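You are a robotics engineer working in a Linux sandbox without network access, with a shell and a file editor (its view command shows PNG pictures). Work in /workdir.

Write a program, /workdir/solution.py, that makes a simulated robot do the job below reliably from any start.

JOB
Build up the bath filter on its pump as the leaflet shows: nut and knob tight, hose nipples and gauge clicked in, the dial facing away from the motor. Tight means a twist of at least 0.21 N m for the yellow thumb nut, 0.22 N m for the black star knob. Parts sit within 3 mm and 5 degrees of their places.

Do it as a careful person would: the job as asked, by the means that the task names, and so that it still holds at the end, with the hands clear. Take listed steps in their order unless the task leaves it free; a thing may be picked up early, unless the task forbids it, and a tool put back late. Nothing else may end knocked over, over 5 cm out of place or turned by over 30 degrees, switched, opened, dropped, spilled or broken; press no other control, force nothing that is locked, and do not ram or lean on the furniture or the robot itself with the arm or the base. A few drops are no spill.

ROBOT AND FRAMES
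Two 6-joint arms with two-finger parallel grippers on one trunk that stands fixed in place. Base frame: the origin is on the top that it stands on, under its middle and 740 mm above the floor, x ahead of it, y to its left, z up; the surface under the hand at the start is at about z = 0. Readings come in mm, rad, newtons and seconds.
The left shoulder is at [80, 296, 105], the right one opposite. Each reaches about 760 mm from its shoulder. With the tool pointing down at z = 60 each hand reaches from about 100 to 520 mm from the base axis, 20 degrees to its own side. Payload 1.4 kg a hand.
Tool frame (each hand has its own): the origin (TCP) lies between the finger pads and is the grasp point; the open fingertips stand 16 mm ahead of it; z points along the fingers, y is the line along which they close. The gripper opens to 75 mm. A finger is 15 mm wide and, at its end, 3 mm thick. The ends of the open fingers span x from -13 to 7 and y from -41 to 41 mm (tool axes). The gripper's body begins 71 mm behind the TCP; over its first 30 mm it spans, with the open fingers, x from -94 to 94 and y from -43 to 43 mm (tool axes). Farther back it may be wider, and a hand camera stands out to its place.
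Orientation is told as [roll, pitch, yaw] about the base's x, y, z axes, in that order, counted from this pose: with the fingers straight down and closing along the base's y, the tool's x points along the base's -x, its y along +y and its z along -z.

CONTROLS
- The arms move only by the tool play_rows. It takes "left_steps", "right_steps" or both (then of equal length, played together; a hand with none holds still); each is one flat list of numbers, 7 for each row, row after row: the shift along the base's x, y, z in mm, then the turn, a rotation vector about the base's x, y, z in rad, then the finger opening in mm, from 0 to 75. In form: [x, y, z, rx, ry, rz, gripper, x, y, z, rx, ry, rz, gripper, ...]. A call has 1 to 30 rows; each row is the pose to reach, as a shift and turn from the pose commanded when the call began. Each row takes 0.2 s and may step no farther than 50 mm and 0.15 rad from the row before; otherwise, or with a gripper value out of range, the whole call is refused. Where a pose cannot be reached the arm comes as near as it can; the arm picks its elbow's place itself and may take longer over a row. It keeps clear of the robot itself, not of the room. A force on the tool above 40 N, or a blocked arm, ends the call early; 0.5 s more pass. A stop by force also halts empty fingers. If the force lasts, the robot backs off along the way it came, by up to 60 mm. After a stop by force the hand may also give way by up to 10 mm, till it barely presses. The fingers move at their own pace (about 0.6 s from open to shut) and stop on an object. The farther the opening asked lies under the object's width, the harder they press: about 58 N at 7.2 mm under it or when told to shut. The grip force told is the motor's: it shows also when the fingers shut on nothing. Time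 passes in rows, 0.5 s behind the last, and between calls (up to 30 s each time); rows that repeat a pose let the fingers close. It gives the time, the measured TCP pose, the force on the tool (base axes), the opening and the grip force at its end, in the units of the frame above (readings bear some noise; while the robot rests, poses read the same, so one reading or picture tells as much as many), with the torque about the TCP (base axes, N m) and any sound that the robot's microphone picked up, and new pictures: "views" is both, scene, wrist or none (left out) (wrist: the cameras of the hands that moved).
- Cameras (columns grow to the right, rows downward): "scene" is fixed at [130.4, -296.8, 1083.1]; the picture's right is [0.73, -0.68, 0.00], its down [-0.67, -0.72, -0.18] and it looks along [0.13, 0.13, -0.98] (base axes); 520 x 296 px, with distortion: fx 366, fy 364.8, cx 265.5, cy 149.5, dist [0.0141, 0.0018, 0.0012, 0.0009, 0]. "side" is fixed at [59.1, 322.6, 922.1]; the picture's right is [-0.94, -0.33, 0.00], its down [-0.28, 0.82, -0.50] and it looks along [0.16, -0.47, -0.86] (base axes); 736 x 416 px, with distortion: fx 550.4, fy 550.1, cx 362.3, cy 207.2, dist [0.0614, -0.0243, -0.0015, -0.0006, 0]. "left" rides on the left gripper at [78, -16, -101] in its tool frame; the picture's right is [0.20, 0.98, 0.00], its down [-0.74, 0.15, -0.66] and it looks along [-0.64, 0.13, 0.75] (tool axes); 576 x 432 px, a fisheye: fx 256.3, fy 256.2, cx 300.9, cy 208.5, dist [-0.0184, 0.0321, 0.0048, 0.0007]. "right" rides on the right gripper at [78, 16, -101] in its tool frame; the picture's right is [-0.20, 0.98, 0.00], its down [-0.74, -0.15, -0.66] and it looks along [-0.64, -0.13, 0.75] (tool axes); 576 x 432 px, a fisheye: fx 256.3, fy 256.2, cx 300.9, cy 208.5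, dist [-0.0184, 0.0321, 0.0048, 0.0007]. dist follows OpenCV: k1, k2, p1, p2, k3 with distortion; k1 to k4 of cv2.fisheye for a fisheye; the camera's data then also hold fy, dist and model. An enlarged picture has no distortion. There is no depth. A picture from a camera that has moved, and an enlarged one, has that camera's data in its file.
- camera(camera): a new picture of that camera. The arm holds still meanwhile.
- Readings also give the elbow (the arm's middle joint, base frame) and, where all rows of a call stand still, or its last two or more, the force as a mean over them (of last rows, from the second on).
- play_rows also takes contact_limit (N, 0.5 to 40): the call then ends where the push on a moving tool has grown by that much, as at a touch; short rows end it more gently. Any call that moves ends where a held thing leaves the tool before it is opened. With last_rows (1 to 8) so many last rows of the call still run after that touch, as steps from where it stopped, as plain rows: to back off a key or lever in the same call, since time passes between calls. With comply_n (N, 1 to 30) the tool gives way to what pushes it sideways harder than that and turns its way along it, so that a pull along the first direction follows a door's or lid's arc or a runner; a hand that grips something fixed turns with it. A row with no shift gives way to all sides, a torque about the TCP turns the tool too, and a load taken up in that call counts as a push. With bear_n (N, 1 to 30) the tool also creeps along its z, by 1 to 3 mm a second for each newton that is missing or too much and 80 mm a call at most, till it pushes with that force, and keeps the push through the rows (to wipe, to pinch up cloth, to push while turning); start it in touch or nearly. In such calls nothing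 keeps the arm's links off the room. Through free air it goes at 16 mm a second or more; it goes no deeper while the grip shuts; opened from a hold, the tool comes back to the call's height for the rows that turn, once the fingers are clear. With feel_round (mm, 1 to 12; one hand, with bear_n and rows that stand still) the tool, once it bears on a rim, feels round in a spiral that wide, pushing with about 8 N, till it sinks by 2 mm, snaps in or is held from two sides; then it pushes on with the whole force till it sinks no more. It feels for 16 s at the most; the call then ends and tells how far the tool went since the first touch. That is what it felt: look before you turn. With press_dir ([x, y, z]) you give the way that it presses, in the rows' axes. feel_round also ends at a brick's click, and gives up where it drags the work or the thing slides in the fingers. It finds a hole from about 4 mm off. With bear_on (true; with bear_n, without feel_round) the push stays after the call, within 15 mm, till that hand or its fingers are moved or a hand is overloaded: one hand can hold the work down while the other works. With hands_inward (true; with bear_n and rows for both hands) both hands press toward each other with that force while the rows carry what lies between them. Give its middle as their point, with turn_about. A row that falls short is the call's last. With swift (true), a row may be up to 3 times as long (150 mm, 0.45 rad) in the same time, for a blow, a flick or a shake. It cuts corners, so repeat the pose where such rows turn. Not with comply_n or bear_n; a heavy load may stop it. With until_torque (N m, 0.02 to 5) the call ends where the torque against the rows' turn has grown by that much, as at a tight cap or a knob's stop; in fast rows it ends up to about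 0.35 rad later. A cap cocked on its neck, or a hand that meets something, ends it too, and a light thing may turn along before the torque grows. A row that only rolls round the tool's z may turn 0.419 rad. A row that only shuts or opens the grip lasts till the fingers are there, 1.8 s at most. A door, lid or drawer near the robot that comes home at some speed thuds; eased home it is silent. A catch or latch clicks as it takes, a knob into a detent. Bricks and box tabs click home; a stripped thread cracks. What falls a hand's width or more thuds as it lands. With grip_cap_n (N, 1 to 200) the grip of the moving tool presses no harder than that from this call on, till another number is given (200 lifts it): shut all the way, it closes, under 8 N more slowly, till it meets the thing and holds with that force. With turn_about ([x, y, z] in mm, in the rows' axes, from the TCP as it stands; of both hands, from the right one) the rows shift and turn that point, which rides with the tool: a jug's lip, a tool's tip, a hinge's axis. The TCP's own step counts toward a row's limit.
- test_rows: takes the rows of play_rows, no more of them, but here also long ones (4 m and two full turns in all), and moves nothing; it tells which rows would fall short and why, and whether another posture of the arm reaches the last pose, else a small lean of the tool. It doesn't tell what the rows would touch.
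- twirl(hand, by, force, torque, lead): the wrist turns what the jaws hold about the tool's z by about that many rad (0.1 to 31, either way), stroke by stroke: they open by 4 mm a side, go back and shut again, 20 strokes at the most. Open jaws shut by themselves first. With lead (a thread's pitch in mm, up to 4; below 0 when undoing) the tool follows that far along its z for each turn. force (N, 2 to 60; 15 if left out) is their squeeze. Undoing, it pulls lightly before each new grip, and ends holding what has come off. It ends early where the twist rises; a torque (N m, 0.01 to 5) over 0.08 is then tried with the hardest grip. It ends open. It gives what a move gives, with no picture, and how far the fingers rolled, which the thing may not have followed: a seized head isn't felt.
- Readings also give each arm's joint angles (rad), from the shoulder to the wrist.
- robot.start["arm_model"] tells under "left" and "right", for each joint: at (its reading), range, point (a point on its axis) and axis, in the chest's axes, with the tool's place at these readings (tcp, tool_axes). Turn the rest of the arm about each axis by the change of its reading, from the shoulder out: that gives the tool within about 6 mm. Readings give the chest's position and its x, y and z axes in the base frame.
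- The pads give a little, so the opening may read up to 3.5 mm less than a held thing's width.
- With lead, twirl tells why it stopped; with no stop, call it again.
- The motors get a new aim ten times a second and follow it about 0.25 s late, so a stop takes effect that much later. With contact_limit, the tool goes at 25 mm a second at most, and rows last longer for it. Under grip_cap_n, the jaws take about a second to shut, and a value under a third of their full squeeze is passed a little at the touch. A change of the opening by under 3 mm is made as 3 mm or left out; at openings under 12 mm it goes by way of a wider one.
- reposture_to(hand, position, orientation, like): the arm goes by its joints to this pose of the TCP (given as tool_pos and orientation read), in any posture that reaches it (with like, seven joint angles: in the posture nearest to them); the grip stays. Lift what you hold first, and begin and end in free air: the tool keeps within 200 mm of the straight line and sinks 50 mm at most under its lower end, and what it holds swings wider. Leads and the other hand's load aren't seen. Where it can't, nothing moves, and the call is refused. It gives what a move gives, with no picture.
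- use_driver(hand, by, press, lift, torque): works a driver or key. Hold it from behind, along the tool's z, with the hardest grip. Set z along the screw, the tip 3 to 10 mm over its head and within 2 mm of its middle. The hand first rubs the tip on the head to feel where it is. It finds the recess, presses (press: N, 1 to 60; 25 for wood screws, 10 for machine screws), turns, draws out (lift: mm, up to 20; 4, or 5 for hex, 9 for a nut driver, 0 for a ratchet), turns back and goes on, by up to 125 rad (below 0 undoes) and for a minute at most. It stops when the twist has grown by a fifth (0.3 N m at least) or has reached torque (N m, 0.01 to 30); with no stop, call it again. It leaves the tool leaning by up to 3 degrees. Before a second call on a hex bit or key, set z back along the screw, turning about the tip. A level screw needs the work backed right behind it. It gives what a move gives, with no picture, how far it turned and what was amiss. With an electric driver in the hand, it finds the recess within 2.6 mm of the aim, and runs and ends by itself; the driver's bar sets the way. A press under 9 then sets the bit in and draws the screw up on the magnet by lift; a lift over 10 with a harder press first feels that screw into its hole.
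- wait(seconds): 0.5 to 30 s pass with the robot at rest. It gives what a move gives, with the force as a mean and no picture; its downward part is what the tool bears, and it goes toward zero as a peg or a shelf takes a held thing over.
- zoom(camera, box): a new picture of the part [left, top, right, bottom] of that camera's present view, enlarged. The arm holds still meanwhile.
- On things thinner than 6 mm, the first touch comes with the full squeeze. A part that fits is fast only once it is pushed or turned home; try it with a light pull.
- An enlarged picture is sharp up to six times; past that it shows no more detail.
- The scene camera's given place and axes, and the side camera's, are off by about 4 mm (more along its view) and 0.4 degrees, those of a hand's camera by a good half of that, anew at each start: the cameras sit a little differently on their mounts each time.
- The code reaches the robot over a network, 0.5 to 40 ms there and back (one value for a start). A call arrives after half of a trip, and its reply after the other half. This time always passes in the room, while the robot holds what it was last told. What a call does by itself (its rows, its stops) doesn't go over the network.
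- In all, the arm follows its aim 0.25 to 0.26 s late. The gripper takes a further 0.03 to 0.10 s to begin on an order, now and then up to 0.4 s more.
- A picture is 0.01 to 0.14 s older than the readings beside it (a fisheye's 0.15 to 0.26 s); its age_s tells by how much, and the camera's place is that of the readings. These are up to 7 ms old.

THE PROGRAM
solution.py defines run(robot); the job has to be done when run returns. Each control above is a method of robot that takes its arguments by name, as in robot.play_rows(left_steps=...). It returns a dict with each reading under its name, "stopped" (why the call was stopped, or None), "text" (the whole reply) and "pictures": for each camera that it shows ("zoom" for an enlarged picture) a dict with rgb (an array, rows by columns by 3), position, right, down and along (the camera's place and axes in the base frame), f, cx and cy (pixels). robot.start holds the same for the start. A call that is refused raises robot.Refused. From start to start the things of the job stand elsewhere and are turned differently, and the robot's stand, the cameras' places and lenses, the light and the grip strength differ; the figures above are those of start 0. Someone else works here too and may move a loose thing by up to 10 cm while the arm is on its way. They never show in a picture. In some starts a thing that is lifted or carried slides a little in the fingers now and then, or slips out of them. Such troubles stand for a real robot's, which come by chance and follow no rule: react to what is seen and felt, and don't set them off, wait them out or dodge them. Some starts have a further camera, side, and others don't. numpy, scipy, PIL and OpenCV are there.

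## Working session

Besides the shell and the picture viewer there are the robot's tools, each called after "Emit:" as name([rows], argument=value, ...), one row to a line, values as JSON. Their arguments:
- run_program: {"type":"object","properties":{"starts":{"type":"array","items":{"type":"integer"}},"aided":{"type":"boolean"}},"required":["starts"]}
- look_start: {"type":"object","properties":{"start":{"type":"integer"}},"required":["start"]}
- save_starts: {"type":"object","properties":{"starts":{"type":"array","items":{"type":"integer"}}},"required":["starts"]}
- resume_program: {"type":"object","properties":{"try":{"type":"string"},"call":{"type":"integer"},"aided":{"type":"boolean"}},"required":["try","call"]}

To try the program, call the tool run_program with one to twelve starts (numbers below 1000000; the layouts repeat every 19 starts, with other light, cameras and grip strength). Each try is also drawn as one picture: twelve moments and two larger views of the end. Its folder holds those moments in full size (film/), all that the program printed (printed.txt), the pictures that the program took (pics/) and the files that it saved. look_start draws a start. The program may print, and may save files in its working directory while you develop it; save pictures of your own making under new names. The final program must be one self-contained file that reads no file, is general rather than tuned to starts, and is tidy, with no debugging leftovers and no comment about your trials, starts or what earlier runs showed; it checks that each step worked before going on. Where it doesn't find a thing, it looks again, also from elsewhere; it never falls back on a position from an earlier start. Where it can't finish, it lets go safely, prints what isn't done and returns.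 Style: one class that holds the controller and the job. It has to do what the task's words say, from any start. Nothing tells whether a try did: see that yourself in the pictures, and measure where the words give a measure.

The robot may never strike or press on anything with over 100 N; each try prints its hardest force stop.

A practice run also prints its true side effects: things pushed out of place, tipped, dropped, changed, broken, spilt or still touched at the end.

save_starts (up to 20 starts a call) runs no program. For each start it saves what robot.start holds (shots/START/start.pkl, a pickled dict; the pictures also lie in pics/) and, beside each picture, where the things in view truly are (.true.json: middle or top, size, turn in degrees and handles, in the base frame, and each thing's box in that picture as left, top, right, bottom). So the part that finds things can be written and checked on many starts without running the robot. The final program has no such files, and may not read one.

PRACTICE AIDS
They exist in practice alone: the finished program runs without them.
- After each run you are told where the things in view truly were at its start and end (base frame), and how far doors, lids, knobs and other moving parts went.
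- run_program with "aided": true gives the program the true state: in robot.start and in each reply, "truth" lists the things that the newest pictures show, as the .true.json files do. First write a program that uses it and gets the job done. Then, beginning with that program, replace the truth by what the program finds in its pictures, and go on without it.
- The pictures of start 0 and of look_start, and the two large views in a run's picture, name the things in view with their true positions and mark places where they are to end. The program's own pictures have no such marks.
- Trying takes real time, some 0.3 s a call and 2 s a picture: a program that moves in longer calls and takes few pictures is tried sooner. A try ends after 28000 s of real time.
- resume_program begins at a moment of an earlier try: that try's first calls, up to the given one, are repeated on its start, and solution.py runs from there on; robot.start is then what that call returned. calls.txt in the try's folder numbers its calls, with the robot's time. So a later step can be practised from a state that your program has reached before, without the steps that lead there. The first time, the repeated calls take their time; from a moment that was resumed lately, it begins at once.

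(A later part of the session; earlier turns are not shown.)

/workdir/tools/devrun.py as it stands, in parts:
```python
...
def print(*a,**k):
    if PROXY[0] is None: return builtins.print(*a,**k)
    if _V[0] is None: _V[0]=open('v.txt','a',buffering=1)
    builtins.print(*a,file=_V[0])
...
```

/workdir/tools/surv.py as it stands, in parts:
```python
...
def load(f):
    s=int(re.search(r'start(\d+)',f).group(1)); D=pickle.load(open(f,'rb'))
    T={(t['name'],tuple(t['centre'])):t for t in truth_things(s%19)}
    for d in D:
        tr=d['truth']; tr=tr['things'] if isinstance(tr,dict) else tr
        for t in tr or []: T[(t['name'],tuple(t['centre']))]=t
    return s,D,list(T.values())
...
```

```bash
cd /workdir; cat tools/devrun.py tools/fake.py tools/replay.py tools/ed.py tools/lib.py; cat tools/calls.py
```

```text
"""Development wrapper: logging, overlays and checkpoints around the job code."""
import os,sys,pickle,time,json
os.environ.setdefault('OMP_NUM_THREADS','1')
sys.path.insert(0,'/workdir/tools')
import lib
from lib import *
import builtins
_V=[None]
def print(*a,**k):
    if PROXY[0] is None: return builtins.print(*a,**k)
    if _V[0] is None: _V[0]=open('v.txt','a',buffering=1)
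    builtins.print(*a,file=_V[0])
def say(*a):
    builtins.print(*a)
    if PROXY[0] is not None: print('!!',*a)
lib.print=say
class Proxy:
    def __init__(s,robot): s.r=robot; s.start=robot.start; s.Refused=robot.Refused; s.n=0; s.log=[]; s.truth=robot.start.get('truth'); s.verbose=False; s.spent={}
    def __getattr__(s,name):
        def f(**k):
            t=time.time(); r=getattr(s.r,name)(**k); s.n+=1; c=s.spent.setdefault(name,[0,0]); c[0]+=1; c[1]+=time.time()-t
            if r.get('truth') is not None: s.truth=r['truth']
            s.log.append((s.n,name,k,{a:b for a,b in r.items() if a not in('pictures',)}))
            if r.get('stopped'): print(f'   [{s.n}] STOP',r['stopped'])
            for l in r['text'].split('\n'):
                if any(w in l.lower() for w in('sound','click','thud','crack','heard','short')): print(f'   [{s.n}] TEXT',l)
            return r
        return f
FITS=[]; PROXY=[None]
_fit=lib.best_fit
def logged_fit(view,edges_of,guess,spread,search,enough,tries,reach=2.5):
    f=_fit(view,edges_of,guess,spread,search,enough,tries,reach); who=sys._getframe(1).f_code.co_name
    if who in('<genexpr>','<listcomp>'): who=sys._getframe(2).f_code.co_name
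    if who in('find_pump','sleeve_pose') or PROXY[0] is None: return f
    n=PROXY[0].n; k=len(FITS)
    loc=sys._getframe(1).f_locals; part=loc.get('part'); nm=getattr(part,'kind','')
    print(f'   [{n}] fit{k} {who} {nm} step',f.step[:3],np.degrees(f.step[3:]),'sup %.2f n %d sur %.1f'%(f.support,f.count,f.surprise))
    FITS.append(dict(n=n,who=who,name=nm,kind=getattr(part,'kind',''),lens={a:b for a,b in view.lens.items() if a!='rgb'},camera=view.camera,hidden=np.packbits(view.hidden),screens=view.screens,guess=guess,spread=spread,search=search,reach=reach,pose=f.pose,support=f.support,width=PROXY[0].b.width(view.hand) if hasattr(view,'hand') else 0))
    rgb=view.lens['rgb']; im=overlay(view.lens,view.camera,[(edges_of,f.pose,(0,255,0))],gain=float(np.clip(110/rgb.mean(),1,2.2)),view=view)
    cs,_=cv2.findContours(view.hidden,cv2.RETR_LIST,cv2.CHAIN_APPROX_SIMPLE); cv2.drawContours(im,cs,-1,(255,0,255),1)
    cv2.putText(im,f'{who} {nm} {f.support:.2f}',(4,im.shape[0]-8),0,.6,(0,255,255),2)
    cv2.imwrite(f'f{k:03d}.jpg',im)
    if not os.path.exists(f'r{n:04d}.npy'): pass
    return f
lib.best_fit=best_fit=logged_fit
def begin(robot,resume=None):
    p=Proxy(robot); PROXY[0]=p
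    if resume:
        d=pickle.load(open(resume,'rb')); b=Builder.__new__(Builder); b.__dict__.update(d['b']); b.robot=p; p.n=d['n']
        b.state.update({k:v for k,v in robot.start.items() if k!='pictures'})
    else: b=Builder(p)
    p.b=b
    return b,p
def checkpoint(b,tag=''):
    p=b.robot; pickle.dump(dict(n=p.n,b={k:v for k,v in b.__dict__.items() if k not in('robot','survey')}),open(f'cp{p.n}.pkl','wb'))
    print(f'== checkpoint {p.n} t={b.state["t"]} {tag}')
def finish(b):
    pickle.dump(dict(fits=FITS,log=b.robot.log),open('log.pkl','wb'))
    for h in HANDS:
        e=b.errors[b.unknowns(h)]; print('errors',h,np.degrees(e[:9]),e[9:12],np.degrees(e[12:15]),'base',e[15:18],np.degrees(e[18:]))
    print('scene_error',b.scene_error[:2,3],'pump',None if b.pump is None else b.pump[:2,3])
    print('time',{k:(v[0],round(v[1])) for k,v in b.robot.spent.items()},'cpu %d'%time.process_time())
NAMES={'blue filter grid':('blue grid','disc'),'white filter disc':('white disc','disc'),'black carbon disc':('carbon disc','disc'),'steel press plate':('steel plate','disc'),'clear filter sleeve':('sleeve','sleeve'),'grey filter lid':('lid','lid'),'yellow thumb nut':('nut','nut'),'black star knob':('knob','knob'),'red hose nipple':('red nipple','nipple'),'blue hose nipple':('blue nipple','nipple'),'pressure gauge':('gauge','gauge')}
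def truth_things(start):
    import glob
    T={}
    for f in glob.glob(f'/workdir/shots/{start}/pics/*.true.json'):
        for t in json.load(open(f))['things']: T[(t['name'],tuple(t['centre']))]=t
    return list(T.values())
def truth_pose(t):
    name,kind=NAMES[t['name']]; c=t['centre']
    if kind in('nipple','gauge'):
        return flat_pose(c[0],c[1],9.7 if kind=='nipple' else 10,(t['yaw']-90)*DEG)@pose(axes=rotation([0,np.pi/2,0]))@pose((0,0,-27 if kind=='nipple' else -33.4))
    return flat_pose(c[0],c[1],0,0)
def use_truth(b,start):
    for t in truth_things(start):
        if t['name'] in NAMES:
            name,kind=NAMES[t['name']]; b.parts.append(SimpleNamespace(name=name,kind=kind,tint=TINT[name],pose=truth_pose(t),fitted=False,score=1.0,tone=np.array([0,0,name=='white disc'])))
        c=t['centre']
        if t['name']=='fittings holder': b.pump=flat_pose(c[0],c[1],0,(t['yaw']+90)*DEG)@pose((5,355,0))
        if t['name']=='filter leaflet': b.leaflet=flat_pose(c[0],c[1],0,(t['yaw']+90)*DEG)@pose((-97,0,0))
def report(b,h,tag=''):
    s=b.state; print(f'  {tag} t={s["t"]} tool',b.tool(h)[:3,3],'F',s[h+'_force'],'T',s[h+'_wrist_torque'],'w',s[h+'_grip_width'],s[h+'_finger_force'])

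TINT={'blue grid':'blue','white disc':'light','carbon disc':'dark','steel plate':'light','sleeve':'clear','lid':'light','nut':'yellow','knob':'dark','red nipple':'red','blue nipple':'blue','gauge':'dark'}
def inventory(b):
    print('pump',b.pump[:2,3],round(np.degrees(bearing(b.pump[:3,0]))),'leaflet',b.leaflet is not None)
    print('parts',' | '.join('%s %s %d,%d %.2f'%(q.tint,q.kind,*middle(q)[:2],q.score)+(' h%d'%np.degrees(bearing(-q.pose[:3,2])) if q.kind in FITTINGS else '') for q in b.loose()))
_plan=Builder.plan
def logged_plan(self,step,parts):
    t=time.time(); p=_plan(self,step,parts)
    print('PLAN',step.name,middle(p.part)[:2],p.hand,'lean',p.way.lean,'cost %.1f'%p.cost,'' if p.spot is None else 'via %s'%carry(p.spot,UP*MIDDLE[step.kind])[:2],'(%.1fs)'%(time.time()-t))
    return p
Builder.plan=logged_plan

def traced(name):
    f=getattr(Builder,name)
    def g(self,*a,**k):
        r=f(self,*a,**k)
        print('  [%d] t=%.0f %s ->'%(getattr(self.robot,'n',0),self.state['t'],name),*[('%.2f'%x if isinstance(x,float) else x) for x in (r if isinstance(r,tuple) else [r]) if not isinstance(x,(np.ndarray,SimpleNamespace))],
              *( ['%s lean %.0f turn %.0f cost %.1f'%(r.hand,r.lean/DEG,r.turn/DEG,r.cost)] if name=='plan_turn' else []))
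        return r
    setattr(Builder,name,g)
for _n in('pick','lower','insert','see_standing','plan_turn','straddle','put_down','recover','screw','push_home','aim'): traced(_n)
_do=Builder.do
def logged_do(self,step):
    checkpoint(self,step.name); _do(self,step)
Builder.do=logged_do
_note=Builder.note
def logged_note(self,view):
    _note(self,view); inventory(self) if self.pump is not None else None
    cv2.imwrite('plan%d.jpg'%self.robot.n,view.lens['rgb'][...,::-1]) if PROXY[0] is not None else None
Builder.note=logged_note
def whole(robot,resume=None):
    import traceback
    b,p=begin(robot,resume); t0=time.time()
    if resume: b.survey=lambda:None
    try: b.build()
    except Exception: say(traceback.format_exc()[-900:])
    b.__dict__.pop('survey',None)
    finish(b); say('left:',len(b.steps),'real %d s'%(time.time()-t0))
"""The job on a kinematic stand-in with perfect sight: finds dead ends of the planners."""
import sys; sys.path.insert(0,'/workdir/tools')
from mock import *
import devrun
LAY=pickle.load(open('/workdir/tools/layouts.pkl','rb'))
class FakeRobot:
    class Refused(Exception): pass
    n=0
class Fake(Builder):
    noise=1.5
    def call(self,control,**k):
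        h='left' if 'left_steps' in k else 'right'; rows=np.reshape(k[h+'_steps'],(-1,7)); self.robot.n+=1
        d=np.diff(np.vstack([np.zeros(6),rows[:,:6]]),axis=0)
        assert len(rows)<=30 and np.linalg.norm(d[:,:3],axis=1).max()<=50 and np.linalg.norm(d[:,3:],axis=1).max()<=.15
        T=nudged(self.reading(h),rows[-1,:6]); self.state['t']+=.2*len(rows)+.5
        self.state[h+'_tool_pos']=T[:3,3]; self.state[h+'_orientation']=Rotation.from_matrix(T[:3,:3]@np.diag([-1.,1,-1])).as_euler('xyz')
        self.state[h+'_grip_width']=rows[-1,6] or self.next_width
        if 'bear_n' in k: self.clicked=True
        return {'stopped':None}
    def see_fingers(self,h): return True
    def see_pump(self,h): return self.pump
    def see_loose(self,h,part,doubt):
        if doubt>3 and not getattr(part,'seen',0):
            part.pose=shifted(swung(part.pose,middle(part),UP*self.rng.normal()*.05),self.rng.normal(size=3)*(1,1,.3)*self.noise); part.seen=1
        return True
    def see_load(self,h): return True
    def see_standing(self,h,part,seat,rises):
        part.pose=flat_pose(*seat[:3,3]+UP*rises[0],bearing(part.pose[:3,0])); return rises[0]
    def overview(self): return None
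    def glance(self,h): return None
    def note(self,v): pass
    def survey(self): pass
    def pick(self,plan):
        self.next_width=plan.way.width; self.trace.append('%s%d%s'%(plan.hand[0],plan.way.lean,'' if plan.spot is None else '*')+':%.0f'%plan.cost)
        return super().pick(plan)
    def straddle(self,step,part,plan):
        self.next_width=plan.width; self.trace.append('(%s%d/%.0f %.0f:%.0f)'%(plan.hand[0],plan.width,plan.lean/DEG,plan.turn/DEG,plan.cost))
        return super().straddle(step,part,plan)
    def screw(self,step,part):
        plan=self.plan_turn(step,part,-140*DEG); self.straddle(step,part,plan); part.pose=self.pump@pose(step.seat)
        self.play(plan.hand,[shifted(self.tool(plan.hand),25*UP)])
def layout(s,seed=0,moved=0):
    b=bare(s); b.__class__=Fake; b.robot=FakeRobot(); b.rng=np.random.default_rng(seed); b.trace=[]
    b.pump,b.leaflet,W=LAY[s]
    for name,kind,c,hd in W:
        b.parts.append(SimpleNamespace(name=name,kind=kind,tint=TINT[name],pose=resting(kind,c[0],c[1],hd if kind in FITTINGS else 0),fitted=False,score=1.0,tone=np.array([0,0,name=='white disc'])))
    if seed:
        for h in HANDS: b.errors[b.unknowns(h)[:6]]=b.rng.normal(size=6)*.02
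    return b
def skip(b,n):
    for st in STEPS[:n]:
        al=b.candidates(st)[0]; q=max(al,key=lambda q:q.tone[2]); q.fitted=True; q.pose=b.pump@pose(st.seat); b.steps.pop(0)
devrun.print=lambda *a,**k:None
Builder.do=devrun._do
if __name__=='__main__':
    first,seed=int(sys.argv[1]),int(sys.argv[2])
    for s in map(int,sys.argv[3:]):
        b=layout(s,seed); skip(b,first); t0=time.time()
        lib.print=lambda *a:b.trace.append('<<%s>>'%a[0])
        b.build()
        builtins.print(s,' '.join(b.trace)[:900],'| t=%.0f calls %d cpu %.0f'%(b.state['t'],b.robot.n,time.time()-t0),flush=True)
import sys,glob,re; sys.path.insert(0,'/workdir/tools')
from mock import *
from PIL import Image
def views(r):
    L=pickle.load(open(f'/workdir/runs/{r}/log.pkl','rb')); log={}; st={}
    for n,name,k,rep in L['log']: st=st|rep; log[n]=(name,k,st)
    key=lambda d:(tuple(np.round(d['position'],1)),d['cx'],d['cy'],d['f'])
    idx={key(json.load(open(j))):j[:-4]+'png' for j in glob.glob(f'/workdir/runs/{r}/pics/*zoom.json')}
    for i,f in enumerate(L['fits']):
        g=[idx[key(f['lens'])]] if key(f['lens']) in idx else []
        if not g: continue
        pic=dict(f['lens'],rgb=np.array(Image.open(g[0]).convert('RGB')))
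        v=make_view(pic,f['camera']); v.hidden=np.unpackbits(f['hidden'])[:v.hidden.size].reshape(v.hidden.shape)
        v.screens=f.get('screens',()); v.hand=log[f['n']][1]['camera']
        yield i,f,v,log[f['n']][2]
def sub(f,a,b,n=1):
    import glob
    f=glob.glob('/workdir/dev/%s_*.py'%f)[0] if '/' not in f else f
    s=open(f).read(); assert a in s,(f,a)
    if n==1: assert s.count(a)==1,(f,a,s.count(a))
    open(f,'w').write(s.replace(a,b))
def between(f,a,b,new):
    import glob
    f=glob.glob('/workdir/dev/%s_*.py'%f)[0] if '/' not in f else f
    s=open(f).read(); i=s.index(a); j=s.index(b,i) if b else len(s)
    open(f,'w').write(s[:i]+new+s[j:])
import glob, os
_src=''.join(open(f).read() for f in sorted(glob.glob('/workdir/dev/p*.py')))
exec(compile(_src,'/workdir/dev/all.py','exec'))
open('/workdir/dev/all.py','w').write(_src)
np.set_printoptions(precision=2,suppress=True,linewidth=200)
def overlay(pic,camera,items,gain=1.6,scale=1,view=None):
    im=np.clip(pic['rgb'][:,:,::-1]*gain,0,255).astype(np.uint8).copy()
    im=cv2.resize(im,None,fx=scale,fy=scale,interpolation=cv2.INTER_CUBIC)
    v=view or make_view(pic,camera)
    for edges_of,frame,col in items:
        _,px,_=seen_edges(v,edges_of,frame)
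        for p in px: cv2.circle(im,tuple(int(round(x)) for x in ((p+.5)*scale-.5)*8),8,col,-1,cv2.LINE_AA,3)
    return im
import sys,pickle,numpy as np
np.set_printoptions(precision=2,suppress=True,linewidth=200)
r=sys.argv[1]; a,b=int(sys.argv[2]),int(sys.argv[3])
L=pickle.load(open(f'/workdir/runs/{r}/log.pkl','rb'))['log']
st={}
for n,name,k,rep in L:
    prev=st; st=st|rep
    if a<=n<=b and name!='zoom':
        h='left' if 'left_steps' in k else 'right' if 'right_steps' in k else None
        if h is None: print(n,name,k); continue
        rows=np.array(k[h+'_steps']).reshape(-1,7)
        d=np.array(st[h+'_tool_pos'])-prev[h+'_tool_pos'] if prev else 0
        print(n,h,len(rows),'asked',rows[-1],'went',d,'at',st[h+'_tool_pos'],'F',st[h+'_force'],'w',st[h+'_grip_width'],{x:y for x,y in k.items() if 'steps' not in x},(rep.get('stopped') or '')[:60], rep.get('heard') or '')
```

```bash
cd /workdir; cat /tmp/t2.py; cat tools/mock.py; ls runs | tail -30
```

```text
import sys,time; sys.path.insert(0,'/workdir/tools')
from replay import *
V={'load':[],'stand':[],'loose':[]}
for r in ('024_start8','024_start13','024_start15','024_start9','023_start16'):
    best={}
    for i,f,v,st in views(r):
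        if f['kind']=='gauge' and (f['n'] not in best or f['support']>best[f['n']][0]['support']): best[f['n']]=(f,v)
    st=[x for x in best.values() if x[0]['who']=='see_standing']
    V['stand']+=st[-1:]
    V['load']+=[x for x in best.values() if x[0]['who']=='see_load'][:1]
    V['loose']+=[x for x in best.values() if x[0]['who']=='see_loose'][1:2]
def shape(R,dial,H,t):
    fr=pose((-t/2,0,H),rotation([0,np.pi/2,0]))
    return [PLUG,piece([(15.4,7.6),(28,7.6)]),piece([(0,R),(t,R)],fr),piece([(t-.1,dial),(t+.1,dial)],fr)]
for prm in [(20,17.8,46.9,20),(19.7,17.6,46.9,20),(19.4,17.4,46.9,20),(19.7,17.6,46.4,20),(20,18.1,46.4,20),(20,17.8,46.4,19.4)]:
    S=shape(*prm); print(prm)
    for k in V:
        o=[]
        for f,v in V[k]:
            sp=np.diag([2,2,2,.02,.02,.02])**2 if k!='stand' else np.diag([.5,.5,2,.01,.01,.1])**2
            v.screens=screens([block(pose(f['guess'][:3,3]*(1,1,0)),(-50,-50,0),(50,50,f['guess'][2,3]+16.4))]) if k=='stand' else ()
            g=fit(v,lambda e:outline(S,e),f['pose'],sp,0,1.5); c=carry(g.pose,UP*46.9); d=c-carry(f['guess'],UP*46.9); s=unit(c-v.camera[:3,3])
            o.append('%.2f %+.1f'%(g.support,d@s if k!='stand' else g.pose[2,3]-f['guess'][2,3]))
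        print('   ',k,' | '.join(o))
"""Offline layouts with true places, arms folded."""
from devrun import *
class R: pass
def setj(b,h,q):
    T=forward(pose(b.foot[h]),np.array(q,float))[0]; b.state[h+'_tool_pos']=T[:3,3]; b.state[h+'_orientation']=Rotation.from_matrix(T[:3,:3]@np.diag([-1.,1,-1])).as_euler('xyz')
def bare(s=0):
    r=R(); r.start=pickle.load(open(f'/workdir/shots/{s%19}/start.pkl','rb')); b=Builder(r)
    for h in HANDS: setj(b,h,[0,-.9,2.1,1.2,0,0]); b.aimed[h]=b.reading(h)
    return b
def tower(b,upto=10):
    for st in STEPS[:upto]: b.parts.append(SimpleNamespace(kind=st.kind,tint=st.tint,pose=b.pump@pose(st.seat),fitted=True,name=st.name))
019_start5
019_start6
019_start7
019_start8
019_start9
020_start11
021_start11
022_start11
022_start14
022_start16
023_start11
023_start16
024_start0
024_start1
024_start10
024_start13
024_start15
024_start17
024_start18
024_start3
024_start4
024_start6
024_start8
024_start9
025_start1
025_start3
025_start4
025_start6
025_start8
025_start9
```

```bash
cd /workdir; export OMP_NUM_THREADS=1 OPENBLAS_NUM_THREADS=1; cat > /tmp/s1.py <<'E'
import pickle,glob,numpy as np,collections,sys
np.set_printoptions(precision=2,suppress=True,linewidth=200)
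D=collections.defaultdict(list)
for r in sorted(glob.glob('/workdir/runs/024_*')):
    L=pickle.load(open(r+'/log.pkl','rb')); best={}
    for f in L['fits']:
        k=(f['n'],f['who'])
        if k not in best or (f['who']!='see_load' and f['support']>best[k]['support']): best[k]=f
    for f in best.values(): D[f['who'],f['kind']].append(f['support'])
for k in sorted(D): print(k,len(D[k]),np.percentile(D[k],[0,5,10,25,50,90]))
E
python3 /tmp/s1.py; grep -h -m3 -i "body" runs/025_start1/*.txt | cut -c1-400; grep -h -m2 -i "in reach" runs/025_start1/*.txt | cut -c1-300
```

```text
('see_fingers', '') 24 [0.89 0.92 0.93 0.94 0.96 0.97]
('see_load', 'disc') 193 [0.22 0.38 0.41 0.9  0.95 0.99]
('see_load', 'gauge') 17 [0.58 0.59 0.6  0.67 0.75 0.87]
('see_load', 'knob') 10 [0.63 0.65 0.67 0.82 0.84 0.94]
('see_load', 'lid') 8 [0.77 0.77 0.78 0.81 0.85 0.91]
('see_load', 'nipple') 21 [0.55 0.59 0.61 0.77 0.82 0.91]
('see_load', 'nut') 8 [0.88 0.88 0.89 0.9  0.93 0.94]
('see_load', 'sleeve') 9 [0.42 0.45 0.49 0.56 0.6  0.63]
('see_loose', 'disc') 144 [0.06 0.23 0.28 0.83 0.89 0.95]
('see_loose', 'gauge') 16 [0.64 0.65 0.66 0.69 0.73 0.85]
('see_loose', 'knob') 8 [0.72 0.73 0.75 0.77 0.79 0.82]
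('see_loose', 'lid') 8 [0.91 0.91 0.91 0.93 0.93 0.94]
('see_loose', 'nipple') 40 [0.1  0.55 0.58 0.6  0.65 0.84]
('see_loose', 'nut') 16 [0.12 0.14 0.19 0.35 0.73 0.88]
('see_loose', 'sleeve') 8 [0.49 0.51 0.52 0.53 0.55 0.62]
('see_pump', '') 479 [0.22 0.61 0.66 0.95 0.98 1.  ]
('see_standing', 'disc') 43 [0.59 0.71 0.71 0.73 0.75 0.8 ]
('see_standing', 'gauge') 14 [0.45 0.47 0.53 0.67 0.69 0.8 ]
('see_standing', 'knob') 28 [0.71 0.72 0.74 0.79 0.81 0.87]
('see_standing', 'lid') 4 [0.83 0.83 0.83 0.84 0.86 0.87]
('see_standing', 'nipple') 23 [0.   0.15 0.25 0.65 0.71 0.79]
('see_standing', 'nut') 28 [0.69 0.72 0.73 0.76 0.79 0.82]
('see_standing', 'sleeve') 4 [0.5  0.52 0.53 0.59 0.66 0.7 ]
left hand would fall short: row 3 (row 3: the arm would meet the robot's body; short by 36.0 mm and 0.0 rad; no clear posture reaches the last pose from here; it does with the tool turned by [0.454, 0.262, -0.035] rad about the base axes)
left hand would fall short: row 3 (row 3: the arm would meet the robot's body; short by 63.0 mm and 0.0 rad; no clear posture reaches the last pose from here; it does with the tool turned by [0.017, 0.471, 0.244] rad about the base axes)
every row is in reach
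```

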